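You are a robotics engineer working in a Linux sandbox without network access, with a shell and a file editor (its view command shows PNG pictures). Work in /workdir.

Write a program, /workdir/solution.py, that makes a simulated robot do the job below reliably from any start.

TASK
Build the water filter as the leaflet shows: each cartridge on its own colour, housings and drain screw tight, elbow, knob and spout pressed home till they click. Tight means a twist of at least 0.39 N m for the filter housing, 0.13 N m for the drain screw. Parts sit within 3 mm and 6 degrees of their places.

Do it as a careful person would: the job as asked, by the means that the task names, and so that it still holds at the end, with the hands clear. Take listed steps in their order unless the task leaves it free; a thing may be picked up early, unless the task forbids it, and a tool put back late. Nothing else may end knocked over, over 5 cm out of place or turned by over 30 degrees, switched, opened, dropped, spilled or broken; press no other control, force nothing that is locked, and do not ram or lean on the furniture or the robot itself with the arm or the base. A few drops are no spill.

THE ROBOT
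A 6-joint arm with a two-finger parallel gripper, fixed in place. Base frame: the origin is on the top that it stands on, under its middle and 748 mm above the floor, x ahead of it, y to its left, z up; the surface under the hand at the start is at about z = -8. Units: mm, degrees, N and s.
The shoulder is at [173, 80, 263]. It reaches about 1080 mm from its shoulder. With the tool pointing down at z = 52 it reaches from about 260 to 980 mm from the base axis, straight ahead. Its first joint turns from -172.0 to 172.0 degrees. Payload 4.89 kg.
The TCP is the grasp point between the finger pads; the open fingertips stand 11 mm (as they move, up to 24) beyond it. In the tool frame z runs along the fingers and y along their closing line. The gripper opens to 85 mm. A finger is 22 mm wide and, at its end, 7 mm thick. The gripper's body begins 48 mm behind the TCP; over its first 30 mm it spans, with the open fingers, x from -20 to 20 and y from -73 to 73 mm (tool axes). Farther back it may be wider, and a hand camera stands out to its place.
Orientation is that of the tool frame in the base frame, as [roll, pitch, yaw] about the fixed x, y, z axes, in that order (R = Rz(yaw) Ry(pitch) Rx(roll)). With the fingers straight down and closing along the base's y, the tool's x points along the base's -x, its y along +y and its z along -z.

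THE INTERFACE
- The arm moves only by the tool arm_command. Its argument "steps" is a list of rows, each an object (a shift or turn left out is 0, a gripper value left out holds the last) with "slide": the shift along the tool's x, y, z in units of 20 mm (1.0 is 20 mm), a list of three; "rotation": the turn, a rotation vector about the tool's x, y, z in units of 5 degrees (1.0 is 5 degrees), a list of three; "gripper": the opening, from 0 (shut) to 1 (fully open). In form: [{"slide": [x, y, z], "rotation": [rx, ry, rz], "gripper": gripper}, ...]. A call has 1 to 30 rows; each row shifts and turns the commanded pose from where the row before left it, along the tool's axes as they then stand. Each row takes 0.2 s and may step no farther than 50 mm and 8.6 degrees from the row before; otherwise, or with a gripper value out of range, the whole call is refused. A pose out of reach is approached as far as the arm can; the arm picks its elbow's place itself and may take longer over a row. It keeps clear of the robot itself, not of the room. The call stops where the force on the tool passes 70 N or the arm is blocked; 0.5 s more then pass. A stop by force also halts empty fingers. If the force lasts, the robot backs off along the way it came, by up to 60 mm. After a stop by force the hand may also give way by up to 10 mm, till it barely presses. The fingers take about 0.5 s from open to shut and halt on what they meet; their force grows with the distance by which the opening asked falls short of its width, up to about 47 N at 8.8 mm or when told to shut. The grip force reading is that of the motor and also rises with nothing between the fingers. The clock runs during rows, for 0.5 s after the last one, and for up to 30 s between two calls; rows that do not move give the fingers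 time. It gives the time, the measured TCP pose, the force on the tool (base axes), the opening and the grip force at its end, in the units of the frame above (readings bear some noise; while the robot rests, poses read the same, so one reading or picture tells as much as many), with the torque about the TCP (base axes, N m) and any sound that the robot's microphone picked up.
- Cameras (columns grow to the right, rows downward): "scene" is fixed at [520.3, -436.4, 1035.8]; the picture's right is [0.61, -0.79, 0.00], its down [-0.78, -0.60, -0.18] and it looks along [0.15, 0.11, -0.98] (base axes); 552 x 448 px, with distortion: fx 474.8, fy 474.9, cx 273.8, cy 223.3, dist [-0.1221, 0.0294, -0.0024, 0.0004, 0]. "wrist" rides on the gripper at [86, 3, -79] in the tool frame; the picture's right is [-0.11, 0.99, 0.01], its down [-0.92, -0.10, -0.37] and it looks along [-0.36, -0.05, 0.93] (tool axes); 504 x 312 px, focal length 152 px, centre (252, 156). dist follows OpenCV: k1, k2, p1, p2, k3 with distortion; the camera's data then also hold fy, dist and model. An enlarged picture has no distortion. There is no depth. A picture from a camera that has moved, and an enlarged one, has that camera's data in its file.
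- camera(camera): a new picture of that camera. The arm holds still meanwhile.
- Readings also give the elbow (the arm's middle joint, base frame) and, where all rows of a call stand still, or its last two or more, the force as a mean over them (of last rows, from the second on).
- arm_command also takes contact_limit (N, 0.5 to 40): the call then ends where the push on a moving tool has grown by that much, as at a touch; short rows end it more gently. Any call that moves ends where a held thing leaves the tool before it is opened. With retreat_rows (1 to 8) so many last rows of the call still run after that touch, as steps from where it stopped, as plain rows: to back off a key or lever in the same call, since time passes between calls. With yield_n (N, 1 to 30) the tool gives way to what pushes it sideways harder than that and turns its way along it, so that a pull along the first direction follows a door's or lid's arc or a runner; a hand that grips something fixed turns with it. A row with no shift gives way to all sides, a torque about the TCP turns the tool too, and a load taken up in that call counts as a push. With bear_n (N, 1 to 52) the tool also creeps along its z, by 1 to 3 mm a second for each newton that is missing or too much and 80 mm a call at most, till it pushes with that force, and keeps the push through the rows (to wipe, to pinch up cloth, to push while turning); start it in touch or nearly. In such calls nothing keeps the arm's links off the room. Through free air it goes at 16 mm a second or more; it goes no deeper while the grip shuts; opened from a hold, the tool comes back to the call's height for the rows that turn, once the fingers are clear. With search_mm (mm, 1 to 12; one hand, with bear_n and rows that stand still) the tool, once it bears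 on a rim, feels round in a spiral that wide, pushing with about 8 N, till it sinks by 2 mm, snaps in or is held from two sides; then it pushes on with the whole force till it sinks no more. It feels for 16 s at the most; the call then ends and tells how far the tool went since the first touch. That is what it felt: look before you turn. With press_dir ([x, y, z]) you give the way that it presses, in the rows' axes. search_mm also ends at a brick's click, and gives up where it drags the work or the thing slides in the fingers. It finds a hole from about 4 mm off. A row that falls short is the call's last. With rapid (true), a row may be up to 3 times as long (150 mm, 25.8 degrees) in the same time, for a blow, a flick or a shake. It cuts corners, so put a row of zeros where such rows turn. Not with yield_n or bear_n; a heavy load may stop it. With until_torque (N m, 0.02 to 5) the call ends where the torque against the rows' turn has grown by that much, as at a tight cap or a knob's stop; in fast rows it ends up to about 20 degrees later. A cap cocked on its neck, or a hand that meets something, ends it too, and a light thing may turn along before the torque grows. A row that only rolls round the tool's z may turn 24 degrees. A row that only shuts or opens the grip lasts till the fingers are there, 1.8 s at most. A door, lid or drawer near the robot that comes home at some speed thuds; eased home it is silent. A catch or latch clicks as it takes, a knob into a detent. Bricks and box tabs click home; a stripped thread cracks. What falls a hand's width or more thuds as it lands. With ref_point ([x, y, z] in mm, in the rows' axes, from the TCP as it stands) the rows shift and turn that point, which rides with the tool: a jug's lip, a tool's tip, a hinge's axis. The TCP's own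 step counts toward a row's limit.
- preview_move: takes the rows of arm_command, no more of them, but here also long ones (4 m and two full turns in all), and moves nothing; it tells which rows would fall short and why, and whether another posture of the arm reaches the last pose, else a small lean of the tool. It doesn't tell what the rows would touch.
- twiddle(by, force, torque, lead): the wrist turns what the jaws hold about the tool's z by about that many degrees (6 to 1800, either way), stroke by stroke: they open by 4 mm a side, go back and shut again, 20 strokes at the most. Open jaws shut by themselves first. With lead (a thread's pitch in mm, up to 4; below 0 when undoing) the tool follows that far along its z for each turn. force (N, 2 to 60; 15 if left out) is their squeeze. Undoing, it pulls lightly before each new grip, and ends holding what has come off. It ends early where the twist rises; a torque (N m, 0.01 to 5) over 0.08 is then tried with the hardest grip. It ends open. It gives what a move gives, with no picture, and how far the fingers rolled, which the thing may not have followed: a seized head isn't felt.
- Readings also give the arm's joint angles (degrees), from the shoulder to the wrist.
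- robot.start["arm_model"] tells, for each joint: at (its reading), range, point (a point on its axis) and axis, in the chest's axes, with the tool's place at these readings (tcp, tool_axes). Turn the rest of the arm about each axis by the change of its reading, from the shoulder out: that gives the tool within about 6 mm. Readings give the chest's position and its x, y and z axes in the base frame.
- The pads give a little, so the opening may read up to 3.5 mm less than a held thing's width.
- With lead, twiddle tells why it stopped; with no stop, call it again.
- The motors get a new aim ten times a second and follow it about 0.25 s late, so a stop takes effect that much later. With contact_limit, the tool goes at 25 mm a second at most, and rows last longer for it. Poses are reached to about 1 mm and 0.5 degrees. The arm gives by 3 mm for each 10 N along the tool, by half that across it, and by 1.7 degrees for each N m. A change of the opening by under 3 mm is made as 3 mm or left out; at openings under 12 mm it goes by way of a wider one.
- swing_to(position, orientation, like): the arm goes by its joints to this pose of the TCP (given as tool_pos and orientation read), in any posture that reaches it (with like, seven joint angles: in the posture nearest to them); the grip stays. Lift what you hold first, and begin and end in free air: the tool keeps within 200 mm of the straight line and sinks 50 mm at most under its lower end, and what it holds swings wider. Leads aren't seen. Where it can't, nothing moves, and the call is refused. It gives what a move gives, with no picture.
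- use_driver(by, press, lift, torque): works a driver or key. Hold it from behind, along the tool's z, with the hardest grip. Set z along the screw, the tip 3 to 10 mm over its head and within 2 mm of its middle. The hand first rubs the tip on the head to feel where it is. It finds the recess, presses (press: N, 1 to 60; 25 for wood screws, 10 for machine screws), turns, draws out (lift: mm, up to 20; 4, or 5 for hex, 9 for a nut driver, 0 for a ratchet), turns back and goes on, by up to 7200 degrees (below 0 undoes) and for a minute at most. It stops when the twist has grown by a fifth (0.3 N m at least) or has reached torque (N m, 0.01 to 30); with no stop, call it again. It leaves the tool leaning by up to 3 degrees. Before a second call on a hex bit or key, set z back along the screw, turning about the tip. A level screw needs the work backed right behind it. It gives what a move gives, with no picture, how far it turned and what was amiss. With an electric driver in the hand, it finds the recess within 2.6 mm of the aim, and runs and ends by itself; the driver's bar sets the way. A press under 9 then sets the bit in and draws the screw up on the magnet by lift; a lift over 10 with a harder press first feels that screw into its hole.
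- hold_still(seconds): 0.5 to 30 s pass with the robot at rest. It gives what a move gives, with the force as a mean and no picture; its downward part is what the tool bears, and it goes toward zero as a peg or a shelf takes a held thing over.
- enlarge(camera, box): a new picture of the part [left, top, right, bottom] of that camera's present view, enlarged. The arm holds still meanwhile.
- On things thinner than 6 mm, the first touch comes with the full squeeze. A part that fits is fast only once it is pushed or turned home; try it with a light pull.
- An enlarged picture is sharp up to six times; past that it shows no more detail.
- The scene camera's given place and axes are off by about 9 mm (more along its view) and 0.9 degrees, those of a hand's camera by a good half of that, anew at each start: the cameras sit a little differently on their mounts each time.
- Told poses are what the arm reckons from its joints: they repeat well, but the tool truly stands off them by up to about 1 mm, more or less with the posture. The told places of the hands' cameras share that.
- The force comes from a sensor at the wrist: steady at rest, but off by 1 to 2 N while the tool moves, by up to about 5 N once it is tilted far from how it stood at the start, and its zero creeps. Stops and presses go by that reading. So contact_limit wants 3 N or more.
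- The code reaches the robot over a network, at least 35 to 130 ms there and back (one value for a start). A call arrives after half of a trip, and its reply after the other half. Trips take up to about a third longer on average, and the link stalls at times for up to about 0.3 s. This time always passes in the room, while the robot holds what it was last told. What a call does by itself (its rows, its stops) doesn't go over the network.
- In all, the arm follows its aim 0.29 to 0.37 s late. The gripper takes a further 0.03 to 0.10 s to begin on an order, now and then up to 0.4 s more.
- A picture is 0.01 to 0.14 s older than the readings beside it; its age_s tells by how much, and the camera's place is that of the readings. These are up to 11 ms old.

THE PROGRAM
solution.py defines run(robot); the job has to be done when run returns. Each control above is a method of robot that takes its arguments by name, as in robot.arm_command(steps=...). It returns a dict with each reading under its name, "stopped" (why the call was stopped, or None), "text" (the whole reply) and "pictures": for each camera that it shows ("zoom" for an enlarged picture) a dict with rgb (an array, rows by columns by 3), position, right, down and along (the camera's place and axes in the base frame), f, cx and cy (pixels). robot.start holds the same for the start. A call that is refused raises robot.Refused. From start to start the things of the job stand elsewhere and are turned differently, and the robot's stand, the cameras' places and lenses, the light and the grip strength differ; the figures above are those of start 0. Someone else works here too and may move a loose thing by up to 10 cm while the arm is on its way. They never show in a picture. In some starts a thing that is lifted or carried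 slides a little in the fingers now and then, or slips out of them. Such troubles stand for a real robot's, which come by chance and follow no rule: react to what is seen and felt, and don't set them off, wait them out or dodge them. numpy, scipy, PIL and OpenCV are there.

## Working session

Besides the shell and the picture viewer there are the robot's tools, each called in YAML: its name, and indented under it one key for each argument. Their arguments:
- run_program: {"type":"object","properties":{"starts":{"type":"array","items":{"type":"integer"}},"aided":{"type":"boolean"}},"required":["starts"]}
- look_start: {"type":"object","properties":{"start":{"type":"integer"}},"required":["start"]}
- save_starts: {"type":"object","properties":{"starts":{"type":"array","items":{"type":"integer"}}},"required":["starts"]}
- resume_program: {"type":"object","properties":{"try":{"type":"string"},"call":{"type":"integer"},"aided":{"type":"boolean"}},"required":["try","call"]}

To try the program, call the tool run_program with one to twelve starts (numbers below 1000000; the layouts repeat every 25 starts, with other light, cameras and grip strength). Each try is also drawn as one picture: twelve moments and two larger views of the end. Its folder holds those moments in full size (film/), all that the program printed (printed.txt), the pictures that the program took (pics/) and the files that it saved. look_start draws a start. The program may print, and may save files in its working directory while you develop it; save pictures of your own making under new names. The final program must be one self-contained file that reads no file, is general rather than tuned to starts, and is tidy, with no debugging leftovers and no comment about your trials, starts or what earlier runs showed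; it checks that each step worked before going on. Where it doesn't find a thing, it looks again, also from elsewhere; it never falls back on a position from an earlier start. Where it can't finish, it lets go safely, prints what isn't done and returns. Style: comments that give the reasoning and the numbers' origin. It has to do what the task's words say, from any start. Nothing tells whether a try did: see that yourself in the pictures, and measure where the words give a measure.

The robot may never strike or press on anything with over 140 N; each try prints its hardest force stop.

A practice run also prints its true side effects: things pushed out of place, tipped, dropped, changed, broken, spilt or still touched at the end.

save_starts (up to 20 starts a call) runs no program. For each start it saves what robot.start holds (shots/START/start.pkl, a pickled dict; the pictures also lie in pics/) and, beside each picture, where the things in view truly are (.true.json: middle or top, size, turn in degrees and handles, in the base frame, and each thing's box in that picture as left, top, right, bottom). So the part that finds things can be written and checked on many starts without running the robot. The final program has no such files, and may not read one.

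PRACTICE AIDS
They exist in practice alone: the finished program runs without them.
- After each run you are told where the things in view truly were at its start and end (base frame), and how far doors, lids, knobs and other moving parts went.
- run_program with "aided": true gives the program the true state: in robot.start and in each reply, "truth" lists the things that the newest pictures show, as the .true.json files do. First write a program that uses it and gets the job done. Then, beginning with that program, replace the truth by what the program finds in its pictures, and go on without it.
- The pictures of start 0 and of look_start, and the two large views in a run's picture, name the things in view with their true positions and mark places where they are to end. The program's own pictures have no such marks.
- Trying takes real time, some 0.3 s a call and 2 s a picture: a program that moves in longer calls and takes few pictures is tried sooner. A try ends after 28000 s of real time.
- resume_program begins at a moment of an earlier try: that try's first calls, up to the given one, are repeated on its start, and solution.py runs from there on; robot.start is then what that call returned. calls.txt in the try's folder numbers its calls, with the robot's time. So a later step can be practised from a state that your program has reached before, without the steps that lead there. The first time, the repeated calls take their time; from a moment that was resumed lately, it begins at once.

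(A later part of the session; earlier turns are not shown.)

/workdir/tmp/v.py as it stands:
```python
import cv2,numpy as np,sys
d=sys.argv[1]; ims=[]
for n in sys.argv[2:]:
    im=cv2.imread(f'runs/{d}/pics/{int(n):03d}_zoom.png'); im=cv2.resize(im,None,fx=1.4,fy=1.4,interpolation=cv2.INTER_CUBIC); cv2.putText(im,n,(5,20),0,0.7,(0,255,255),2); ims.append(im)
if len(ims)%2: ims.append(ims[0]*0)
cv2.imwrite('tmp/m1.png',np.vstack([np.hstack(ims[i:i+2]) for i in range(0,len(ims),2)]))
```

```bash
cd /workdir && cat src/i_job.py exp/dev.py
```

```text
# --------------------------------------------------------------------------------------------------
# The job.
# --------------------------------------------------------------------------------------------------

# The leaflet's steps 6 to 8: each fitting, its port, and its heading on the base.
FITTINGS = [(SCREW, PORTS[1], 0), (ELBOW, PORTS[0], 180), (KNOB, PORTS[2], 0), (SPOUT, PORTS[3], -90)]
# For each thread its pitch, and the twist to leave it at: well over the 0.39 and 0.13 N m asked.
THREADS = {HOUSING: (2.5, 0.56), SCREW: (1.5, 0.26)}


class Fitter(Scout):
    """Takes the parts to the base one by one and makes them fast."""

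    def come_down(self, way):
        """Follow the way to its last pose, slowly enough to stop at a touch."""
        arm, goal = self.arm, way[-1]
        arm.unloaded()
        if arm.follow(way[:-1] + [goal.shifted(8 * unit(way[-2].p - goal.p))], contact_limit=8):
            arm.trim()
            arm.follow([goal], step=3, contact_limit=6)
        if arm.stopped and dist(arm.pose.p, goal.p) > 3:
            raise Blocked('something is in the way')

    def reach_for(self, part, tool, opening):
        """Bring the hand to a pose at the part, following the part if it is a little off."""
        planner, planned = self.planner, part.pose
        way = planner.way_out(tool, opening, Obstacles(self.bench.obstacles()), planner.hover(part, planned))[1]
        self.travel(way[-1])
        if not (self.sight_base() if part.seated else self.glance(part)):
            raise Trouble('it is not where it was')
        if part.seated and part.kind.entry == PORT_TOP:
            self.glance(part, (1, 1, 0.3, 0.1, 0.1, 3))
        motion = part.pose @ planned.inverse()
        if abs(planned.z[2]) > 0.9 and part.kind.period < 360:
            motion = Pose(part.middle - planned @ part.shape.middle)
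        if dist(motion @ tool.p, tool.p) > 6:
            raise Trouble('it has shifted')
        part.failed_grasps.append(tool)
        self.arm.grip(opening)
        self.come_down([motion @ pose for pose in way[::-1]])
        part.failed_grasps.pop()

    def pick(self, part, grasp):
        """Grip the part and lift it clear."""
        arm, bench = self.arm, self.bench
        flip = part.pose.inverse() @ grasp.tool @ grasp.hold
        self.reach_for(part, grasp.tool, grasp.opening)
        arm.grip(0)
        note('  gripped', arm.opening, '%.1f' % grasp.width, arm.force, arm.squeeze)  # DEV
        # The pads give by up to 3.5 mm.
        if abs(arm.opening - grasp.width) > 3.5:
            part.failed_grasps.append(grasp.tool)
            arm.grip(grasp.opening - RELEASE)
            raise Trouble('the jaws missed it')
        # While the part still rests on something its height is known, so one view places it.
        part.pose = part.pose @ flip
        lean = 0.7 if abs(part.pose.z[2]) > 0.999 else 3
        self.glance(part, (3, 3, 0.4, lean, lean, 8))
        bench.held, bench.hold = part, arm.pose.inverse() @ part.pose
        # No part weighs more than 2 N, the base five times that.
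        if not self.carry(part.pose.shifted(LIFT * UP), contact_limit=6) and arm.opening > grasp.width - 3.5:
            part.failed_grasps.append(grasp.tool)
            if dist(arm.pose.p, grasp.tool.p) < LIFT / 2:
                arm.bear(1)
                bench.held = None
                raise Trouble("it doesn't come up")

    def carry(self, *poses, **options):
        """Move the held part straight through the poses. False if that was stopped."""
        done = self.arm.follow([pose @ self.bench.hold.inverse() for pose in poses], **options)
        self.keep_track()
        return done

    def insert(self, part, goal):
        """Carry the held part over its seat and lower it into it, to the goal pose."""
        arm, bench, planner = self.arm, self.bench, self.planner
        on_base, depth = bench.base.inverse() @ goal, part.scale * (part.kind.entry - part.kind.rest)
        for _ in range(4):
            above = (bench.base @ on_base).shifted((depth + LIFT) * UP) @ bench.hold.inverse()
            self.travel(above)
            self.sight_hold()
            if not self.sight_seat(part):
                continue
            goal = bench.base @ on_base
            tool = goal @ bench.hold.inverse()
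            if planner.least_gap(tool, planner.body(arm.opening + RELEASE), Obstacles(bench.obstacles(part))) < -2.5:
                raise Trouble('held like this, it leaves the hand no room')
            if dist(tool.p[:2], above.p[:2]) < 10 and tool.angle_to(above) < 5 and self.lower(part, goal, depth):
                return
        raise Trouble("it won't go into its seat")

    def lower(self, part, goal, depth):
        """Lower the held part to the goal, feeling for the way where it catches. False if it stays caught."""
        arm = self.arm

        def left():
            self.keep_track()
            return part.pose.p[2] - goal.p[2]

        for height in (12, 7, 3):
            arm.trim()
            if not self.carry(goal.shifted((depth + height) * UP), contact_limit=6):
                break
        note('  over', part.pose.p - goal.p)  # DEV
        for _ in range(3):
            # At 10 mm/s the arm's lag adds only some 10 N to a touch; down a tube it may go faster.
            for height, step in [(depth - 5, 2), (9, 5)] * int(depth > 20) + [(-4, 2)]:
                if height < left() and not arm.shift((height - left()) * UP, step=step, contact_limit=4):
                    break
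            caught = left()
            note('  down', part.pose.p - goal.p, arm.force, arm.stopped and arm.stopped[:40])  # DEV
            if caught > 2.5 and part.kind is not RING:
                # It may slide off a chamfer. A spiral in its hole would drag the base along.
                arm.bear(7)
                if left() > max(caught - 2, 2.5):
                    arm.bear(8, search_mm=4)
                arm.bear(1)
                left()  # DEV
                note('  searched', part.pose.p - goal.p, arm.force)  # DEV
            if left() < 3:
                return True
            if left() > caught - 2:
                break
        arm.shift((depth + LIFT - left()) * UP, step=7)
        self.keep_track()
        return False

    def set_down(self, goal):
        """Carry the held part to a pose on the table and lower it till it touches."""
        self.travel(goal.shifted(LIFT * UP) @ self.bench.hold.inverse())
        self.sight_hold()
        self.arm.trim()
        self.carry(goal.shifted(10 * UP), goal.shifted(-8 * UP), step=2, contact_limit=4)

    def let_go(self, part, opening):
        """Open the jaws that far and take the hand up and away from the part."""
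        arm, planner = self.arm, self.planner
        opening = min(opening, FULL_OPENING)
        arm.grip(opening)
        arm.unloaded()
        self.bench.held = None
        height = planner.hover(part, part.pose) if part.pose else CLUTTER
        way = planner.way_out(arm.pose, opening, Obstacles(self.bench.obstacles()), height)[1]
        arm.follow(way[1:] + [FULL_OPENING])

    def transfer(self, part, move):
        """Make one move with the part, into its seat or aside."""
        note('  plan az %.0f tilt %.0f -> az %.0f tilt %.0f cost %.0f %.0f' % (heading(move.grasp.tool.y) + 90, np.degrees(np.arcsin(move.grasp.tool.x[2])), heading((move.goal @ move.grasp.hold.inverse()).y) + 90, np.degrees(np.arcsin((move.goal @ move.grasp.hold.inverse()).x[2])), move.grasp.cost, move.cost), move.goal.p)  # DEV
        self.pick(part, move.grasp)
        if self.over_seat(part, move.goal):
            self.insert(part, move.goal)
        else:
            self.set_down(move.goal)
        self.let_go(part, self.arm.opening + RELEASE)

    def over_seat(self, part, pose):
        return part.at is not None and pose is not None and dist(pose.p[:2], self.bench.seat(part, 0).p[:2]) < 10

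    def locate(self, part):
        """See where the part is, and whether that is in its seat and the right way round."""
        bench, kind = self.bench, part.kind

        def settled():
            height = kind.home if part.fast or kind is RING else kind.rest
            return Pose(bench.on_base(part.at, height), turn(UP * heading(part.pose.x)))

        expected = self.over_seat(part, part.pose)
        if expected:
            part.pose = settled()
        if not (expected and self.glance(part, SEATED) and self.sits(part)):
            if expected:
                self.sight_base()
                part.pose = settled()
            if part.fast:
                self.inspect(part)
            else:
                part.seated = False
                self.find(part)
        part.seated = part.fast or part.at is not None and self.sits(part)
        if part.seated:
            part.proud = part.middle[2] - (bench.seat(part, kind.home) @ part.shape.middle)[2]
            note('  proud %.1f' % part.proud)  # DEV
            if kind is not RING:
                part.pose = settled()

    def sits(self, part):
        kind, seat = part.kind, self.bench.seat(part, part.kind.home if part.fast else part.kind.rest)
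        off = seat.local(part.middle) - part.shape.middle
        lean = angle_between(part.pose.z * np.sign(part.pose.z[2]) if kind.two_ended else part.pose.z, UP)
        yaw = heading(seat.R.T @ part.pose.x) if kind.period == 360 else 0
        note('  sits', off, 'lean %.1f yaw %.1f' % (lean, yaw))  # DEV
        if kind is RING:
            return np.hypot(*off[:2]) < 5 and lean < 30
        foot = off if kind.two_ended else seat.local(part.pose.p)
        return np.hypot(*foot[:2]) < 3 and off[2] < 3 and lean < 6 and abs(yaw) < 3.5

    def tamp(self, part):
        """Push a ring that hangs on its boss down, with a fingertip on either side of the boss."""
        arm, bench = self.arm, self.bench
        opening = 2 * BOSS_RADIUS * bench.scale + 2.5
        tips = bench.on_base(part.at, PLATE_TOP + 5)
        poses = self.planner.rolls(tips + tip_length(opening) * UP, opening, Obstacles(bench.obstacles(part)))
        # The jaws close along the ring's slope, so that one finger meets its highest point.
        tool = max(poses, key=lambda pose: abs(pose.y @ unit(part.pose.z * (1, 1, 0))) - pose.angle_to(arm.pose) / 900)
        self.reach_for(part, tool.shifted(28 * UP), opening)
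        arm.shift(-30 * UP, step=3, contact_limit=8)
        note('  tamped', arm.pose.p - tool.p, arm.force)  # DEV
        arm.shift(3 * UP)
        self.let_go(part, opening + 3)

    def screw_down(self, part):
        """Turn the part down its thread stroke by stroke, and tighten it."""
        arm, bench, kind = self.arm, self.bench, part.kind
        pitch, twist = THREADS[kind]
        _, height, width, _ = kind.grips[0]
        width, opening = width * part.scale, width * part.scale + 8
        lowest = bench.on_base(part.at, kind.home + height - GRIP_DEPTH) + tip_length(width) * UP
        poses = self.planner.rolls(lowest, opening, Obstacles(bench.obstacles(part)))
        stroke = 5 * (len(poses) - 1)
        note('  stroke', stroke)  # DEV
        if stroke < 15:
            raise Trouble('no room to turn it')
        self.reach_for(part, poses[0].shifted(part.scale * (kind.rest - kind.home) * UP), opening)
        first, idle = arm.q[5], arm.torque[2]

        def regrip(closed):
            arm.unloaded()
            back = arm.screwing(first - arm.q[5])[:-1] + [Pose(arm.pose.p, poses[0].R)] * 2
            arm.follow([opening] + back + [closed], swing=22)

        # A light grip slips at the thread's end, before the base turns or the thread strips.
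        light, needed, turned = width - 1.8, 360 * (kind.rest - kind.home) / pitch, 0.0
        arm.grip(light)
        for _ in range(int(2 * needed / stroke) + 3):
            advance = min(pitch * part.scale * stroke / 360, arm.pose.p[2] - lowest[2])
            swing = 5 if kind is HOUSING and turned + stroke > 0.75 * needed else 15
            arm.follow(arm.screwing(stroke, advance), swing=swing, until_torque=twist / 3)
            turned += arm.q[5] - first
            note('  turned %.0f' % turned, arm.pose.p - lowest, arm.force, arm.torque[2], arm.opening, arm.squeeze, arm.stopped and arm.stopped[:40]) if kind is HOUSING or arm.stopped or turned % 360 < stroke else 0  # DEV
            if arm.stopped or arm.torque[2] > idle + twist / 3:
                regrip(0)
                part.fast = self.tighten(idle + twist, min(0.7 * stroke, 40), 12 * (kind is HOUSING))
                if part.fast:
                    break
            regrip(light)
        self.let_go(part, opening)

    def tighten(self, twist, room, weight):
        """Turn on in small steps till the twist, read between them, is that high."""
        arm = self.arm
        # Leaning on the part holds the base against the twist; the arm gives 3 mm for 10 N.
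        lean = 0.3 * weight * UP
        arm.shift(-lean)
        for _ in range(int(room / 2)):
            arm.follow(arm.screwing(2))
            note('    twist', arm.q[5], arm.torque[2], arm.force)  # DEV
            if arm.torque[2] > twist:
                return True
        arm.shift(lean)
        return False

    def press_home(self, part):
        """Press the part down till it clicks: the spout by its pipe, the others with the shut fingertips."""
        arm, planner, others = self.arm, self.planner, self.bench.obstacles(part)
        if part.kind is SPOUT:
            grasp = next(planner.picks(part, part.pose, planner.grasps(part, part.pose, SPOUT.grips[:1]), others), None)
            if grasp is None:
                raise Trouble('no way to grip it')
            self.reach_for(part, grasp.tool, grasp.opening)
            arm.grip(0)
        else:
            poses = planner.rolls(part.pose @ ((2 * part.shape.middle[2] + tip_length(0)) * UP), 0, Obstacles(others))
            self.reach_for(part, poses[len(poses) // 2].shifted(5 * UP), 0)
            arm.shift(-10 * UP, step=2, contact_limit=4)
        # A push fit takes up to 49 N; the last pushes add to the 52 N that bearing gives at most.
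        for force in (10, 25, 40, 52, 52, None, None, None):
            if force:
                arm.bear(force)
            else:
                arm.shift(-1.5 * UP)
            note('  press', force, arm.pose.p, arm.force, arm.heard)  # DEV
            part.fast = 'snap' in arm.heard or 'click' in arm.heard
            if part.fast:
                break
        arm.bear(1)
        self.let_go(part, arm.opening + STRADDLE * (part.kind is SPOUT))

    def recover(self, part, trouble):
        """Free the hand, and see how things stand now."""
        arm, bench = self.arm, self.bench
        arm.rest()
        if bench.held and arm.opening > 2:
            goal = self.planner.way_to_unload(part, Grasp(arm.pose, arm.pose @ bench.hold, arm.opening, 0))
            if goal:
                self.set_down(goal)
            else:
                self.carry(part.pose.shifted(-400 * UP), contact_limit=4)
        if arm.opening < FULL_OPENING - 3 or isinstance(trouble, Blocked):
            self.let_go(part, arm.opening + RELEASE)
        if isinstance(trouble, Blocked):
            near = [other for other in bench.parts if other is not part and other.pose and not other.seated
                    and dist(other.middle[:2], arm.pose.p[:2]) < 200]
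            self.sight_base()
            for other in near:
                self.find(other)
        self.locate(part)

    def work_on(self, part, step):
        """Repeat the step, which tells when there is no more to do, and get over any trouble. False if it fails."""
        trouble = None
        for _ in range(12):
            try:
                if trouble or not part.pose:
                    self.recover(part, trouble)
                    trouble = None
                if step(part):
                    return True
                self.locate(part)
            except Trouble as new:
                print(f'{part.kind.name}: {new}')
                trouble = new
        return False

    def install(self, part):
        kind = part.kind
        if not part.seated:
            self.arm.heard = ''
            self.transfer(part, self.planner.next_move(part))
        elif kind in THREADS and not part.fast:
            self.screw_down(part)
        elif kind in (ELBOW, KNOB, SPOUT) and not part.fast:
            self.press_home(part)
        elif kind is RING and part.proud > 1.5:
            self.tamp(part)
        else:
            return part.proud < 3
        return False

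    def move_clear(self, part):
        moves = self.planner.moves_aside(part) if self.planner.hemmed_in(part) else []
        if moves:
            self.transfer(part, moves[0])
        return not moves

    def steps(self):
        """The leaflet's steps: each kind of part, its place on the base and its heading there."""
        bench = self.bench
        # The hand mostly comes from the robot's side, so the farthest boss is served first.
        order = np.argsort([-np.linalg.norm(bench.on_base(at, 0)) for at in BOSSES])
        return [(row[boss], BOSSES[boss], 0) for row in ([RING] * 3, [TUBE] * 3, bench.discs, [HOUSING] * 3)
                for boss in order] + FITTINGS

    def build(self):
        """Take the steps in their order. Gives the names of the parts that are left."""
        bench, steps = self.bench, self.steps()
        for number, (kind, at, facing) in enumerate(steps):
            loose = [part for part in bench.parts if part.at is None]
            # While only the rings are on, the hand still gets at what lies close by the base.
            for part in loose if number == 3 else ():
                if part.kind not in (TUBE, SPOUT):
                    self.work_on(part, self.move_clear)
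            part = min((part for part in loose if part.kind is kind), key=self.planner.pick_cost)
            part.at, part.facing = at, facing
            note('PART', number, part.kind.name, part.at[0])  # DEV
            if not self.work_on(part, self.install):
                return [kind.name for kind, _, _ in steps[number:]]
        return []

    def stand_back(self):
        """Set down what may still be held, and lift the open hand clear."""
        arm, part = self.arm, self.bench.held
        arm.unloaded()
        if part:
            arm.shift(-400 * UP, contact_limit=4)
            part.pose = arm.pose @ self.bench.hold
            self.let_go(part, arm.opening + RELEASE)
        arm.follow(self.planner.rise(arm.aim, self.body(), 280) + [FULL_OPENING])


def run(robot):
    fitter = Fitter(robot)
    try:
        fitter.survey()
        left = fitter.build()
        print('Not done: ' + ', '.join(left) if left else 'The water filter is built.')
    except Trouble as trouble:
        print(f'Nothing is done: {trouble}')
    fitter.stand_back()
import time as _time, traceback as _tb, pickle as _pk, sys as _sys
np.set_printoptions(precision=1, suppress=True, linewidth=200)
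_S = dict(t=0.0, truth=[], calls=0)
_N = open('notes.txt', 'w'); _print = print
def note(*a): _print('%.0f #%d' % (_S['t'], _S['calls']), *a, file=_N, flush=True)
def print(*a): note('PRINT', *a); _print(*[str(x)[:90] for x in a], flush=True)
class _Robot:
    def __init__(s, r): s.r, s.start, s.Refused = r, r.start, r.Refused
    def __getattr__(s, name):
        def call(**k):
            r = getattr(s.r, name)(**k); _S['calls'] += 1
            _S['t'] = r.get('time', _S['t'])
            if r.get('truth'): _S['truth'] = r['truth'] + _S['truth'][:30]
            if r.get('heard'): note('    HEARD', r['heard'])
            if r.get('stopped') and not any(w in k for w in ('contact_limit', 'until_torque')): note('    STOP', r['stopped'][:150])
            return r
        return call
_NAMES = {'white cartridge': 'sediment', 'black cartridge': 'carbon', 'orange cartridge': 'resin', 'knob': 'flow knob', 'base': 'filter base'}
def _true(part, pose=None):
    pose = pose or part.pose
    pts = pose @ part.shape.skin; mid = pose @ part.shape.middle
    T = [t for t in _S['truth'] if _NAMES.get(part.kind.name, part.kind.name) in t['name']]
    if not T: return ''
    t = min(T, key=lambda t: round(dist(t['centre'], mid) / 30))
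    return 'TRUE%s tilt %s' % (np.array(t['centre']) - mid, t['tilt'])
_run = run
def run(robot):
    log = []; old = Camera.tiles
    def tiles(s, low, high, zoom):
        _S['truth'] = []; first = _S['calls'] + 1
        sh = old(s, low, high, zoom); sh.number = len(log)
        log.append((sh.image.shape[0] // 312, sh.image.shape[1] // 504, s.arm.pose.p, s.arm.pose.R, s.arm.opening)); return sh
    Camera.tiles = tiles
    me = []; init = Fitter.__init__
    def _init(s, r): init(s, r); me.append(s)
    Fitter.__init__ = _init
    states = []
    def spy(name):
        f = getattr(Fitter, name)
        def g(s, *a, **k):
            b = s.bench; P = lambda p: p and (p.p, p.R); B = lambda x: x and (x.pose.p, x.pose.R, x.half)
            conv = lambda v: ('part', b.parts.index(v)) if v in b.parts else ('pose', P(v)) if isinstance(v, Pose) else ('shots', [x.number for x in v]) if isinstance(v, list) and v and isinstance(v[0], Shot) else ('v', v if type(v) in (int, float, tuple, str) else None)
            states.append(dict(name=name, call=_S['calls'], shot=len(log), args=[conv(v) for v in a], base=P(b.base), scale=b.scale, table=b.table, white=b.white, right_end=b.right_end, rack=B(b.rack), ridge=B(b.ridge), boards=[B(x) for x in b.boards],
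                               parts=[(p.kind.name, P(p.pose), p.at, p.facing, p.seated, p.fast) for p in b.parts], tool=P(s.arm.pose), held=b.held and b.parts.index(b.held), hold=P(b.hold), q=s.arm.q, opening=s.arm.opening))
            return f(s, *a, **k)
        setattr(Fitter, name, g)
    for name in ('transfer', 'match', 'sight_hold', 'sight_base', 'install', 'find', 'screw_down', 'press_home'): spy(name)
    try: _run(_Robot(robot))
    except Exception: _tb.print_exc(file=_sys.stdout); raise
    finally:
        s = me[0]; note('END cpu %.0f' % _time.process_time())
        _pk.dump(dict(log=log, states=states, lens=(s.camera.lens.p, s.camera.lens.R), cal=(s.bench.base.p, s.bench.base.R, s.bench.scale, s.camera.correction)), open('log.pkl', 'wb'))
```

```bash
cd /workdir && for f in exp/rp.py exp/data.py exp/t2.py exp/t7.py exp/t8.py exp/v.py; do echo "#### $f"; cat $f; done; ls runs tmp
```

```text
#### exp/rp.py
"replay: R=Run('018_start0'); f,args,shots=R.at(call,name) rebuilds the Fitter at a logged call; draw(shot,[(shape,pose,colour)])"
import sys; sys.path+=['.','exp']
from data import *
import types,sol,builtins
from montage import montage
np.set_printoptions(precision=1,suppress=True,linewidth=200)
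sol.note=lambda *a:print(*a); sol._true=lambda *a:''
class Run:
    def __init__(s,name):
        s.d=glob.glob('/workdir/runs/'+name)[0]; s.L=pickle.load(open(s.d+'/log.pkl','rb')); s.F=files(s.d); s.lens=Pose(*s.L['lens'])
        s.first=np.r_[0,np.cumsum([r*c for r,c,*_ in s.L['log']])]; s.states=s.L['states']; s.st=int(s.d.split('start')[-1].split('_')[0])
    def shot(s,n):
        rows,cols,tp,tR,w=s.L['log'][n]; F=iter(s.F[s.first[n]:])
        sh=Shot(mosaic([[pic(next(F)) for i in range(cols)] for j in range(rows)]),carried(Pose(tp,tR),hand_spheres(w,s.lens)),s.L['cal'][3]); sh.tool=Pose(tp,tR); return sh
    def at(s,call,name=None):
        return s.build(min((x for x in s.states if name in (None,x['name'])),key=lambda x:abs(x['call']-call)))
    def build(s,x):
        f=Fitter(types.SimpleNamespace(start=pickle.load(open('shots/%d/start.pkl'%(s.st%25),'rb')))); b=f.bench
        f.camera.lens=f.planner.lens=s.lens
        P=lambda p:p and Pose(*p); B=lambda v:v and Box(-v[2],v[2],Pose(v[0],v[1]))
        b.base,b.scale,b.table,b.white,b.right_end,b.rack,b.ridge,b.boards=P(x['base']),x['scale'],x['table'],x['white'],x['right_end'],B(x['rack']),B(x['ridge']),[B(v) for v in x['boards']]
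        b.centre=P(s.states[0]['base']).p
        for name,pose,at,facing,seated,fast in x['parts']:
            p=Part([k for k,_ in KIT if k.name==name][0],b.scale,P(pose)); p.at,p.facing,p.seated,p.fast=at,facing,seated,fast; b.parts.append(p)
        f.arm.pose=f.arm.aim=P(x['tool']); f.arm.q=x['q']; f.arm.opening=x['opening']
        if x.get('held') is not None: b.held,b.hold=b.parts[x['held']],P(x['hold'])
        b.place_walls()
        args=[b.parts[v] if t=='part' else P(v) if t=='pose' else [s.shot(n) for n in v] if t=='shots' else v for t,v in x['args']]
        n=iter(range(x['shot'],9999)); f.camera.look=lambda *a,**k:s.shot(next(n))
        return f,args,x
def draw(shot,items,solids=(),size=620,crop=None,gain=1.3):
    im=np.clip(shot.rgb[...,::-1]*gain,0,255).astype('u1'); lo=np.zeros(2)
    if crop is not None:
        px=shot.project(crop); lo=np.clip(px.min(0)-25,0,None).astype(int); hi=(px.max(0)+25).astype(int); im=im[lo[1]:hi[1],lo[0]:hi[0]]
    k=size/max(im.shape); im=cv2.resize(im,None,fx=k,fy=k,interpolation=cv2.INTER_CUBIC)
    for (shape,pose),c in zip(items,[(0,255,0),(255,0,255),(0,255,255),(255,255,0)]*9):
        for u in (shot.project(shot.outline(shape,pose,7*shot.pixel_size(pose@shape.middle)/k,solids)[0])-lo+0.5)*k-0.5: cv2.circle(im,tuple((u*16).astype(int)),12,c,-1,cv2.LINE_AA,4)
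    return im
#### exp/data.py
import json,glob,pickle,os,numpy as np,cv2
from sol import *
def files(d): return sorted(glob.glob(d+'/pics/*_zoom.png'),key=lambda f:int(f.split('/')[-1].split('_')[0]))
def pic(f):
    p=json.load(open(f[:-4]+'.json')); p['rgb']=cv2.imread(f)[...,::-1].copy(); return p
def truth(d):
    a,b=json.load(open(d+'/truth.json')); U=[]
    for t in list(b)+a:
        if not any(u['name']==t['name'] and np.linalg.norm(np.subtract(u['centre'],t['centre']))<30 for u in U): U.append(t)
    return U
def folder(st): return os.path.dirname(sorted(glob.glob(f'/workdir/runs/*_start{st}/log.pkl'))[-1])
def survey(st,n=9):
    d=folder(st); L=pickle.load(open(d+'/log.pkl','rb')); F=iter(files(d)); lens=Pose(*L['lens']); p,R,s,c=L['cal']; out=[]
    for rows,cols,tp,tR,w in L['log'][:n]:
        out.append(Shot(mosaic([[pic(next(F)) for i in range(cols)] for j in range(rows)]),carried(Pose(tp,tR),hand_spheres(w,lens)),c))
    return out,Pose(p,R),s,truth(d)
def panoramas(d,n=5):
    "the first n panoramas of a run without log.pkl, calibrated; -> shots, base, scale"
    import types
    st=int(d.split('start')[-1]); f=Fitter(types.SimpleNamespace(start=pickle.load(open('/workdir/shots/%d/start.pkl'%(st%25),'rb')))); lens=f.camera.lens
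    F=iter(files(d)); out=[]
    for k in range(n):
        m=mosaic([[pic(next(F)) for i in range(3)] for j in range(3)])
        out.append(Shot(m,carried(camera_pose(m)@lens.inverse(),hand_spheres(85.,lens)+(0,0,0,2)),np.zeros(7)))
    c='/workdir/tmp/cal_%s.pkl'%os.path.basename(d)
    if not os.path.exists(c):
        b,s,_=find_base(out[:1]); b,s,cor=calibrate(b,s,out,np.zeros(7),(18,6,2)); pickle.dump((b.p,b.R,s,cor),open(c,'wb'))
    p,R,s,cor=pickle.load(open(c,'rb'))
    for x in out: x.correct(cor)
    return out,Pose(p,R),s
def shot_at(d,call,opening=85.):
    "the shot that ends with this call, rebuilt from the pictures alone"
    import types; from v import bycall
    st=int(d.split('start')[-1]); lens=Fitter(types.SimpleNamespace(start=pickle.load(open('/workdir/shots/%d/start.pkl'%(st%25),'rb')))).camera.lens
    M=bycall(d); T=[pic(M[call])]
    while call-1 in M and pic(M[call-1])['f']==T[0]['f']: call-=1; T.insert(0,pic(M[call]))
    n=sum(t['cy']==T[0]['cy'] for t in T); m=mosaic([T[i:i+n] for i in range(0,len(T),n)])
    return Shot(m,carried(camera_pose(m)@lens.inverse(),hand_spheres(opening,lens)),pickle.load(open('/workdir/tmp/cal_%s.pkl'%d,'rb'))[3])
#### exp/t2.py
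import sys,time; sys.path+=['.','exp']
from data import *
import warnings; warnings.simplefilter('ignore')
NAME={'seal ring':'ring','core tube':'tube','white cartridge':'sediment','black cartridge':'carbon','orange cartridge':'resin','housing':'housing','drain screw':'screw','knob':'knob','elbow':'elbow','spout':'spout'}
SETS=['016_start20%d'%i for i in range(4)]+['017_start2%02d'%i for i in (4,5,6,7,8,9,10,11,14,15,17,22)]
def one(d):
    P,B,s=panoramas('runs/'+d); t=time.time(); T=truth('runs/'+d) if os.path.exists('runs/'+d+'/truth.json') else []
    b=Bench(); b.set_up(B,s,P); b.log=[]; b.take_stock(P)
    line='%s %.0fs'%(d[-3:],time.time()-t)+' rack '+' '.join('%.2f'%m for m in b.rack_merit[:1])
    for kind,F in b.log:
        sh=Shape(kind.rods,s); TT=[x['centre'] for x in T if NAME[kind.name] in x['name']]; n=dict(KIT)[kind]
        line+='|'+NAME[kind.name][:3]+' '+' '.join('%d%s'%(100*f[0],'' if len(TT)<n or min([dist(f[1]@sh.middle,c) for c in TT]+[99])<9 else 'X' if i<n else 'x') for i,f in enumerate(F[:n+1]))+' MISS'*(len(F)<n)
    b.log=[]; pickle.dump(b,open('tmp/bench%s.pkl'%d.split('start')[1],'wb'))
    return line
if __name__=='__main__':
    from multiprocessing import Pool
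    cv2.setNumThreads(1)
    for l in Pool(2).imap(one,sys.argv[1:] or SETS): print(l,flush=True)
#### exp/t7.py
import sys,time; sys.path+=['.','exp']
from data import *
import types
np.set_printoptions(precision=0,suppress=True)
import sol; sol.note=lambda *a:0
def setup(st):
    b=pickle.load(open('tmp/bench%s.pkl'%st,'rb')); start=pickle.load(open('shots/%d/start.pkl'%(st%25),'rb'))
    for p in b.parts: p.kind=[k for k,_ in KIT if k.name==p.kind.name][0]
    f=Fitter(types.SimpleNamespace(start=start)); f.bench=f.planner.bench=b
    b.discs=[CARTRIDGES[int(at[0]/76)+1] for at in BOSSES]; b.centre=b.base.p; b.held=None; b.walls=[]; b.place_walls()
    return f
desc=lambda t:'%.0f/%.0f'%(wrap(heading(t.y)+90-heading(t.p)-180),np.degrees(np.arcsin(t.x[2])))
def dry(f):
    b=f.bench; out=[]; t0=time.time(); T=[t0]
    def transfer(part,m):
        g,goal=m.grasp,m.goal; line='|%s %s>%s c%.0f/%.0f'%(part.kind.name.split()[-1][:4],desc(g.tool),desc(goal@g.hold.inverse()),g.cost,m.cost)
        try: f.planner.route(g.tool.shifted(20*UP),goal.shifted((20+part.scale*(part.kind.entry-part.kind.rest))*UP)@g.hold.inverse(),f.planner.body(g.width,g.hold@part.shape.skin),Obstacles(b.obstacles(part)))
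        except Trouble: line+=' NOROUTE'
        part.pose=goal
        if not f.over_seat(part,goal): line+=' (table)'
        if time.time()-T[0]>4: line+=' %.0fs'%(time.time()-T[0])
        T[0]=time.time()
        if m.cost>25 or line.count(' ')>2 or part.kind in (ELBOW,): out.append(line)
    def locate(part):
        part.seated=part.fast=part.at is not None and f.sits(part); part.proud=0
        if part.seated: part.pose=b.seat(part,part.kind.home)
    def recover(part,t): raise SystemExit(part.kind.name+' FAIL '+str(t))
    f.transfer,f.locate,f.recover=transfer,locate,recover
    try: out.append(str(f.build()))
    except SystemExit as e: out.append(str(e))
    return ' '.join(out)+' total %.0fs'%(time.time()-t0)
def one(st): return '%d: '%st+dry(setup(st))
if __name__=='__main__':
    from multiprocessing import Pool
    from t2 import STARTS
    for l in Pool(2).imap(one,[int(a) for a in sys.argv[1:]] or STARTS): print(l,flush=True)
#### exp/t8.py
from t7 import *
np.set_printoptions(precision=1,suppress=True)
def why(f,tool,opening,solids):
    q=f.planner.kinematics.joints(tool)
    if q is None: return (-999,'unreach')
    B=f.planner.body(opening); S=np.r_[carried(tool,B),f.planner.kinematics.bulk(q)[0]+(0,0,0,10)]
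    D=np.array([s.distance(S[:,:3])-S[:,3] for s in solids]); i,j=np.unravel_index(D.argmin(),D.shape)
    return round(D.min(),1),type(solids[i]).__name__,str(f.bench.base.local(solids[i].middle)),str(B[j]) if j<len(B) else 'arm'
if __name__=='__main__':
  f=setup(202); b=f.bench; parts=f.steps()
  for p in parts[:14]: p.pose=b.seat(p,p.kind.home)
  p=parts[14]; print('knob',b.base.local(p.middle),b.base.R.T@p.pose.z,b.scale,[round(t.distance(p.pose@p.shape.skin).min(),1) for t in b.tops()])
  for r in sorted([(why(f,g.tool,g.opening,b.obstacles()),desc(g.tool),round(g.width)) for g in f.planner.grasps(p,p.pose,p.kind.grips)],reverse=True)[:8:2]: print(r)
  f=setup(203); b=f.bench; parts=f.steps()
  for p in parts[:13]: p.pose=b.seat(p,p.kind.home)
  p=parts[13]; G=b.seat(p,29.6)@(24.5*b.scale*UP); print('elbow',G,b.scale,[b.base.local(x.pose@(x.half*(0,-1,-1))) for x in b.boards])
  for tilt in (-40,-30,30,40,50):
    print(tilt,sorted([(why(f,Pose(G-tool_axes(az,tilt)[:,2]*18,tool_axes(az,tilt)),43,b.obstacles(p)),round(wrap(az-heading(b.base.x)))) for az in range(0,360,10)],reverse=True)[:2])
#### exp/v.py
"v.py run call call ... -> tmp/m1.png with the zoom pictures taken at these calls"
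import cv2,numpy as np,sys,glob
def bycall(d):
    F=sorted(glob.glob(f'/workdir/runs/{d}/pics/*_zoom.png'),key=lambda f:int(f.split('/')[-1].split('_')[0]))
    C=[int(l.split()[0]) for l in open(f'/workdir/runs/{d}/calls.txt') if 'enlarge' in l]
    return dict(zip(C,F))
if __name__=='__main__':
    M=bycall(sys.argv[1]); ims=[]
    for n in sys.argv[2:]:
        n=min(M,key=lambda c:abs(c-int(n))); im=cv2.imread(M[n]); cv2.putText(im,str(n),(5,20),0,0.6,(0,255,255),2); ims.append(im)
    k=2 if len(ims)<5 else 3
    while len(ims)%k: ims.append(ims[0]*0)
    cv2.imwrite('tmp/m1.png',np.vstack([np.hstack(ims[i:i+k]) for i in range(0,len(ims),k)]))
runs:
003_start0
004_start0
005_start0
006_start0
007_start0
008_start0
009_start0
010_start0
011_start0
012_start0
013_start100
013_start101
013_start102
013_start103
013_start104
013_start105
014_start106
014_start107
014_start108
014_start109
014_start110
014_start111
014_start112
014_start113
014_start114
014_start115
014_start117
014_start122
015_start0
016_start200
016_start201
016_start202
016_start203
017_start204
017_start205
017_start206
017_start207
017_start208
017_start209
017_start210
017_start211
017_start214
017_start215
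017_start217
017_start222
018_start0
018_start201
019_start0
020_start202
020_start203
020_start204
020_start205
020_start206
020_start207
020_start208
020_start209

tmp:
a.txt
bench100.pkl
bench101.pkl
bench102.pkl
bench103.pkl
bench104.pkl
bench105.pkl
bench106.pkl
bench107.pkl
bench108.pkl
bench109.pkl
bench110.pkl
bench111.pkl
bench112.pkl
bench113.pkl
bench114.pkl
bench115.pkl
bench117.pkl
bench122.pkl
bench200.pkl
bench201.pkl
bench202.pkl
bench203.pkl
bench204.pkl
bench205.pkl
bench206.pkl
bench207.pkl
bench208.pkl
bench209.pkl
bench210.pkl
bench211.pkl
bench214.pkl
bench215.pkl
bench217.pkl
bench222.pkl
cal.pkl
cal_016_start200.pkl
cal_016_start201.pkl
cal_016_start202.pkl
cal_016_start203.pkl
cal_017_start204.pkl
cal_017_start205.pkl
cal_017_start206.pkl
cal_017_start207.pkl
cal_017_start208.pkl
cal_017_start209.pkl
cal_017_start210.pkl
cal_017_start211.pkl
cal_017_start214.pkl
cal_017_start215.pkl
cal_017_start217.pkl
cal_017_start222.pkl
cal_018_start0.pkl
cal_020_start202.pkl
cal_020_start203.pkl
cal_020_start204.pkl
cal_020_start205.pkl
cal_020_start206.pkl
cal_020_start207.pkl
cal_020_start208.pkl
cal_020_start209.pkl
fix0.npy
m1.png
m2.png
mem.txt
src_020
t.py
v.py
```

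View /workdir/start0/pics/000_scene.png

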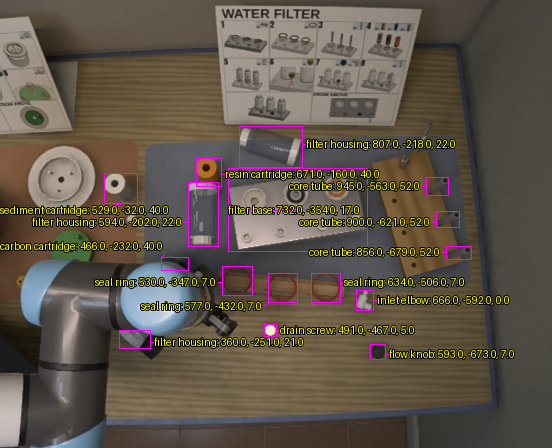

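```bash
cd /workdir && ls runs/020_start206 runs/018_start0 && wc runs/020_*/printed.txt && cut -c1-170 runs/020_start206/printed.txt | tail -150
```

```text
runs/018_start0:
calls.txt
film
film.png
log.pkl
pics
printed.txt
solution.py

runs/020_start206:
calls.txt
film
film.png
pics
printed.txt
solution.py
   331   4535  22780 runs/020_start202/printed.txt
   343   4706  23834 runs/020_start203/printed.txt
   298   3847  19429 runs/020_start204/printed.txt
   295   3544  17969 runs/020_start205/printed.txt
   379   4643  23433 runs/020_start206/printed.txt
    60    667   3658 runs/020_start207/printed.txt
   494   6053  30579 runs/020_start208/printed.txt
   649   8564  42945 runs/020_start209/printed.txt
  2849  36559 184627 total
657 #431   stroke 330
666 #434   base 0.61 [ 0.4  0.2 -0. ] 0.48 [ 660.6 -183.6   -6.1]
678 #439   turned 330 [1.5 1.  5.3] [1.2 2.6 0.2] 0.03 39.6 17.7 None
689 #441   turned 660 [0.8 1.  2.4] [2.  2.1 0.1] 0.05 40.0 18.1 None
706 #444   turned 929 [0.5 1.1 1.8] [-3.4 -1.3  0.5] -0.08 40.0 23.9 stopped in row 26: the torque grew by th
714 #447     twist -164.0 0.13 [-4.3 -0.1  8.9]
715 #448     twist -162.3 0.4 [-4.1 -1.7  8.7]
716 #449     twist -160.4 0.21 [-8.6 -1.8 12.6]
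716 #450     twist -159.0 0.43 [-3.8 -0.3 11.2]
717 #451     twist -157.8 1.2 [-3.8 -1.4 10. ]
722 #454   match housing 1 0.59 [ 0.  -0.3  2. ] 0.2 TRUE[-0.6  1.6 -1.8] tilt 0
722 #454   sits [ 0.2 -0.2  2. ] lean 0.2 yaw 0.0
722 #454   proud 2.0
722 #454 PART 12 drain screw -38.0
722 #454   plan az 129 tilt 0 -> az 225 tilt -0 cost 1 4 [ 596.9 -195.1   34.8]
732 #457   match drain screw 1 0.82 [-0.2  0.2  0. ] 0.0 TRUE[0.4 1.1 0.1] tilt 0
741 #461   gripped 24.0 23.3 [0.1 0.8 0.7] 90.0
741 #462   match drain screw 1 0.76 [-0.3 -0.3 -0.1] 0.3 TRUE[0.6 1.3 0.2] tilt 0
748 #465   in hand 0.74 0.70 aside 0.5 [-0.9 -0.1  0.7] [ 0.1 -0.7 -0. ] TRUE[-0.7  0.5 -0. ] tilt 0 TRUE[-1.3 -0.1  0.7] tilt 0
748 #466   base 0.68 [0.3 0.4 0. ] 0.20 [ 660.9 -183.2   -6.1]
748 #467   guide 0.86 [ 0.  0. -0.]
751 #470   over [-0.3 -0.2  6.9]
753 #471   down [-0.5 -0.2  0.3] [ 0.9 -0.4 -1.8] stopped in row 5: the force on the tool 
756 #474   match drain screw 1 0.77 [-0.1  0.  -0.2] 0.2 TRUE[-1.1  0.9  0.4] tilt 0
756 #474   sits [-0.1 -0.1 -0.2] lean 0.2 yaw 0.0
756 #474   sits [-0.1 -0.1 -0.2] lean 0.2 yaw 0.0
756 #474   proud 8.1
756 #474   stroke 45
759 #476   base 0.67 [-0.5 -0.  -0. ] 0.07 [ 660.4 -183.2   -6.1]
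759 #477   match drain screw 1 0.76 [0.2 0.1 0. ] 0.0 TRUE[-0.9  0.9  0.1] tilt 0
799 #498   turned 404 [-0.9  0.3  6.1] [0.5 0.6 0.1] -0.02 23.6 16.3 None
832 #514   turned 762 [-1.   0.2  2.7] [-3.5  2.8  1.1] 0.03 23.6 15.1 None
864 #530   turned 1120 [-0.8  0.4  1.1] [-0.7  0.7  1. ] 0.0 23.6 15.4 None
897 #546   turned 1478 [-1.1  0.4  0. ] [-0.3  0.7  0.6] -0.01 23.6 14.1 None
928 #562   turned 1808 [-0.7  0.3  0.1] [-0.2  2.6  0.4] -0.11 23.2 15.2 stopped in row 3: the torque grew by the
932 #565     twist -108.6 0.13 [ 0.1  0.5 -0.3]
934 #566     twist -106.6 0.15 [0.3 0.6 0.5]
934 #567     twist -104.5 0.16 [-0.7 -0.2  0.1]
935 #568     twist -102.7 0.17 [-0.5  0.5  0.6]
936 #569     twist -100.8 0.17 [-1.2  0.4  0.5]
937 #570     twist -98.5 0.15 [-0.5  0.3 -0.3]
938 #571     twist -97.0 0.37 [-0.1  0.7  0. ]
941 #574   match drain screw 1 0.82 [ 0.2 -0.1  0.7] 0.3 TRUE[-0.9  1.  -0.2] tilt 0
941 #574   sits [0.2 0.  0.7] lean 0.3 yaw 0.0
941 #574   proud 0.7
941 #574 PART 13 elbow -100.0
941 #574   plan az 255 tilt 30 -> az 120 tilt 30 cost 10 84 [ 466.3 -403.3    3. ]
948 #576   match elbow 1 0.77 [ 0.4  0.4 -0. ] 0.8 TRUE[-2.1  1.5  0.1] tilt 90
957 #580   gripped 34.4 33.6 [1.1 0.8 0.3] 88.9
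957 #581   match elbow 1 0.76 [ 1.9 -0.2  0. ] 0.5 TRUE[-2.   1.7  1.1] tilt 90
967 #585   in hand 0.78 0.78 aside 0.5 [-0.2  0.2 -0.3] [-0.5  0.2 -0.4] TRUE[2.6 2.  0.7] tilt 90 TRUE[2.3 2.2 0.6] tilt 90
980 #592   match elbow 2 0.78 [1.5 0.6 0.8] 0.4 TRUE[ 2.   1.7 -1.1] tilt 90
980 #592   sits [-81.5 229.6 -46.5] lean 89.8 yaw -114.1
980 #592   plan az 120 tilt -40 -> az -60 tilt 50 cost 12 48 [ 537.5 -152.3   28.7]
984 #594   match elbow 1 0.84 [-0.3  0.4 -0.1] 0.1 TRUE[ 2.3  1.4 -1. ] tilt 90
993 #598   gripped 34.8 33.6 [ 0.4 -0.2 -0.2] 90.1
993 #599   match elbow 1 0.88 [-2.1 -2.   0.1] 0.3 TRUE[ 2.3  1.3 -0.1] tilt 90
1004 #603   in hand 0.86 0.87 aside 0.5 [0.  0.2 0.5] [-0.   0.1  0.1] TRUE[-2.  -1.  -1.1] tilt 0 TRUE[-2.1 -0.5 -0.8] tilt 0
1004 #604   base 0.55 [0.4 0.1 0. ] 0.07 [ 660.8 -183.    -6.1]
1004 #605   guide 0.78 [-0.2  0.3 -0. ]
1007 #608   over [ 0.1 -0.3 13. ]
1009 #609   down [ 0.2 -0.   7.9] [ 1.3  0.  -1.2] stopped in row 5: the force on the tool 
1012 #611   searched [ 0.4  0.2 -0.8] [0.5 0.6 2.1]
1015 #614   match elbow 1 0.87 [ 0.2 -0.3 -1.5] 0.3 TRUE[-1.7 -0.2 -0.1] tilt 0
1015 #614   sits [-4.9  6.  -1.5] lean 0.3 yaw 70.5
1015 #615   base 0.55 [ 0.5 -0.1  0. ] 0.17 [ 661.1 -182.7   -6.1]
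1020 #619   match elbow 2 0.85 [-1.1 -0.7 -0.4] 1.0 TRUE[-1.1 -0.  -1.2] tilt 0
1020 #619   sits [-4.1  7.1 -0.4] lean 1.0 yaw 71.2
1020 #619   plan az 215 tilt -20 -> az 144 tilt -20 cost 6 11 [ 538.3 -151.3   28.7]
1025 #621   match elbow 1 0.86 [-0.1 -0.5 -0. ] 0.1 TRUE[-0.9  0.4 -1.1] tilt 0
1032 #625   gripped 18.4 19.1 [-1.3  1.8  0.9] 89.5
1032 #626   match elbow 1 0.66 [-0.1 -0.3 -0. ] 0.1 TRUE[-0.9  0.7 -1.1] tilt 1
1039 #629   in hand 0.60 0.72 aside 1.1 [-0.4 -0.2  0.4] [-0.1 -2.5 -0.4] TRUE[-0.9  2.2 -1.4] tilt 1 TRUE[-1.2  2.6 -1.2] tilt 1
1039 #630   base 0.64 [-0.9 -0.9  0. ] 0.23 [ 660.2 -183.6   -6.1]
1039 #631   guide 0.88 [-0.1  0.3 -0. ]
1042 #634   over [ 0.2  0.4 12.7]
1044 #635   down [-0.3  0.8  8.5] [0.3 0.4 0.1] stopped in row 5: the force on the tool 
1047 #637   searched [-0.5  1.  -0.1] [ 0.8  0.  -0.1]
1050 #640   match elbow 1 0.83 [ 0.2  0.3 -0.8] 0.3 TRUE[-1.1  2.5 -0.7] tilt 0
1050 #640   sits [-0.  -0.4 -0.8] lean 0.3 yaw -0.0
1050 #640   sits [-0.  -0.4 -0.8] lean 0.3 yaw -0.0
1050 #640   proud 1.5
1055 #642   base 0.67 [ 0.4 -0.2 -0. ] 0.04 [ 660.5 -183.6   -6.1]
1055 #643   match elbow 1 0.78 [ 0.   0.2 -0.1] 0.0 TRUE[-1.2  2.9 -1.4] tilt 0
1063 #648   press 10 [ 537.9 -151.9   91.2] [-2.5  2.   9.1] 
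1065 #649   press 25 [ 537.7 -151.7   91. ] [-0.9  1.7 23.1] 
1066 #650   press 40 [ 537.8 -151.9   90.8] [-3.   2.9 40.7] 
1068 #651     HEARD snap
1068 #651   press 52 [ 537.2 -151.7   89.9] [-3.9  2.6 52.5] snap
1073 #655   match elbow 1 0.79 [ 0.1  0.3 -0.1] 0.3 TRUE[-1.3  2.7 -0. ] tilt 0
1073 #655   sits [ 0.1 -0.3 -0.1] lean 0.3 yaw -0.2
1073 #655   proud -0.1
1073 #655 PART 14 knob 38.0
1073 #655   plan az 143 tilt -30 -> az 99 tilt 60 cost 13 16 [ 669.5 -247.7   28.8]
1078 #657   match knob 1 0.72 [-0.2 -0.2 -0. ] 0.2 TRUE[ 0.1  1.9 -0.2] tilt 90
1087 #661   gripped 29.2 29.1 [0.5 0.5 0.3] 89.6
1087 #662   match knob 1 0.81 [-0.2 -0.2  0.2] 0.5 TRUE[ 0.3  1.1 -0.5] tilt 90
1095 #665   in hand 0.85 0.82 aside 0.5 [-0.1  0.1 -0.5] [ 0.2 -0.1  0.1] TRUE[0.1 0.3 0.1] tilt 0 TRUE[-0.   0.8 -0.1] tilt 0
1095 #666   base 0.53 [-1.1 -0.1 -0. ] 0.20 [ 659.4 -183.7   -6.1]
1095 #667   guide 0.42 [0.2 0.4 0. ]
1098 #670   over [-0.4  0.4 12.9]
1100 #671   down [-0.1  0.5 -2.2] [0.3 4.  0.2] stopped in row 9: the force on the tool 
1104 #674   match knob 1 0.90 [ 0.   0.3 -2.4] 0.2 TRUE[0.7 1.1 0.6] tilt 0
1104 #674   sits [-0.1  0.2 -2.4] lean 0.2 yaw 0.0
1104 #674   sits [-0.1  0.2 -2.4] lean 0.2 yaw 0.0
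1104 #674   proud -0.0
1112 #677   base 0.66 [0.5 0.1 0. ] 0.09 [ 660.  -183.2   -6.1]
1112 #678   match knob 1 0.75 [-0.2 -0.4 -0.1] 0.0 TRUE[ 0.3  1.8 -1.7] tilt 0
1121 #683   press 10 [ 669.  -247.5   82.9] [-0.4  1.4  9.3] 
1122 #684   press 25 [ 669.1 -247.5   82.7] [-2.1  2.2 24.5] 
1124 #685   press 40 [ 668.8 -247.5   82.6] [-0.4  2.9 38.9] 
1125 #686     HEARD snap
1125 #686   press 52 [ 668.4 -247.3   81.7] [-0.7  3.1 49.5] snap
1130 #690   match knob 1 0.70 [ 0.6 -0.2  0.1] 0.3 TRUE[-0.5  1.5 -0.6] tilt 0
1130 #690   sits [0.6 0.2 0.1] lean 0.3 yaw 0.0
1130 #690   proud 0.1
1130 #690 PART 15 spout 100.0
1130 #690   plan az 192 tilt -20 -> az 54 tilt -24 cost 5 11 [ 728.  -290.2   28.8]
1136 #692   match spout 1 0.67 [-0.1 -0.2 -0. ] 0.1 
1143 #696   gripped 10.0 10.0 [-0.3  1.7  0.4] 89.4
1143 #698   match spout 1 0.73 [0.7 0.2 0.1] 1.1 
1153 #703   in hand 0.72 0.77 aside 1.1 [-0.3  0.   1. ] [ 0.2 -0.8 -0. ]  
1153 #704   base 0.39 [-0.3  0.4  0. ] 0.04 [ 659.8 -182.8   -6.1]
1153 #705   guide 0.87 [-0.  -0.1 -0. ]
1156 #708   over [-0.5 -0.3 12.9]
1158 #709   down [-0.3 -0.3  9.1] [ 1.1  0.3 -1.2] stopped in row 5: the force on the tool 
1161 #711   searched [ 0.1 -0.  -0.4] [1.4 0.6 0.4]
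1164 #714   match spout 1 0.67 [-0.6 -0.1  0.3] 0.9 
1164 #714   sits [ 0.4 -0.4  0.3] lean 0.9 yaw -0.2
1164 #714   sits [ 0.4 -0.4  0.3] lean 0.9 yaw -0.2
1164 #714   proud 2.7
1172 #718   base 0.58 [ 0.2 -0.5 -0. ] 0.05 [ 660.  -183.4   -6.1]
1172 #719   rival 0.49 0.63 [-2.1 -2.4 -0.1]
1172 #719   match spout 1 0.63 [-2.1 -2.6 -0. ] 0.0 
1182 #724     HEARD snap
1182 #724   press 10 [ 730.4 -286.8  159.5] [ 4.4 14.1  8.8] snap
1187 #728   match spout 1 0.70 [ 0.1 -0.4 -5.7] 1.0 
1187 #728   sits [ 0.2 -0.1 -5.7] lean 1.0 yaw -3.3
1187 #728   proud -5.7
The water filter is built.
1189 #729 END cpu 88
Traceback (most recent call last):
  File "solution.py", line 2166, in run
    _pk.dump(dict(log=log, states=states, lens=(s.camera.lens.p, s.camera.lens.R), cal=(s.bench.base.p, s.bench.base.R, s.bench.scale, s.camera.correction)), open('log.pk
    ~~~~~~~~^^^^^^^^^^^^^^^^^^^^^^^^^^^^^^^^^^^^^^^^^^^^^^^^^^^^^^^^^^^^^^^^^^^^^^^^^^^^^^^^^^^^^^^^^^^^^^^^^^^^^^^^^^^^^^^^^^^^^^^^^^^^^^^^^^^^^^^^^^^^^^^^^^^^^^^^^^^^^^
_pickle.PicklingError: Can't pickle <class '<run_path>.Move'>: import of module '<run_path>' failed
```

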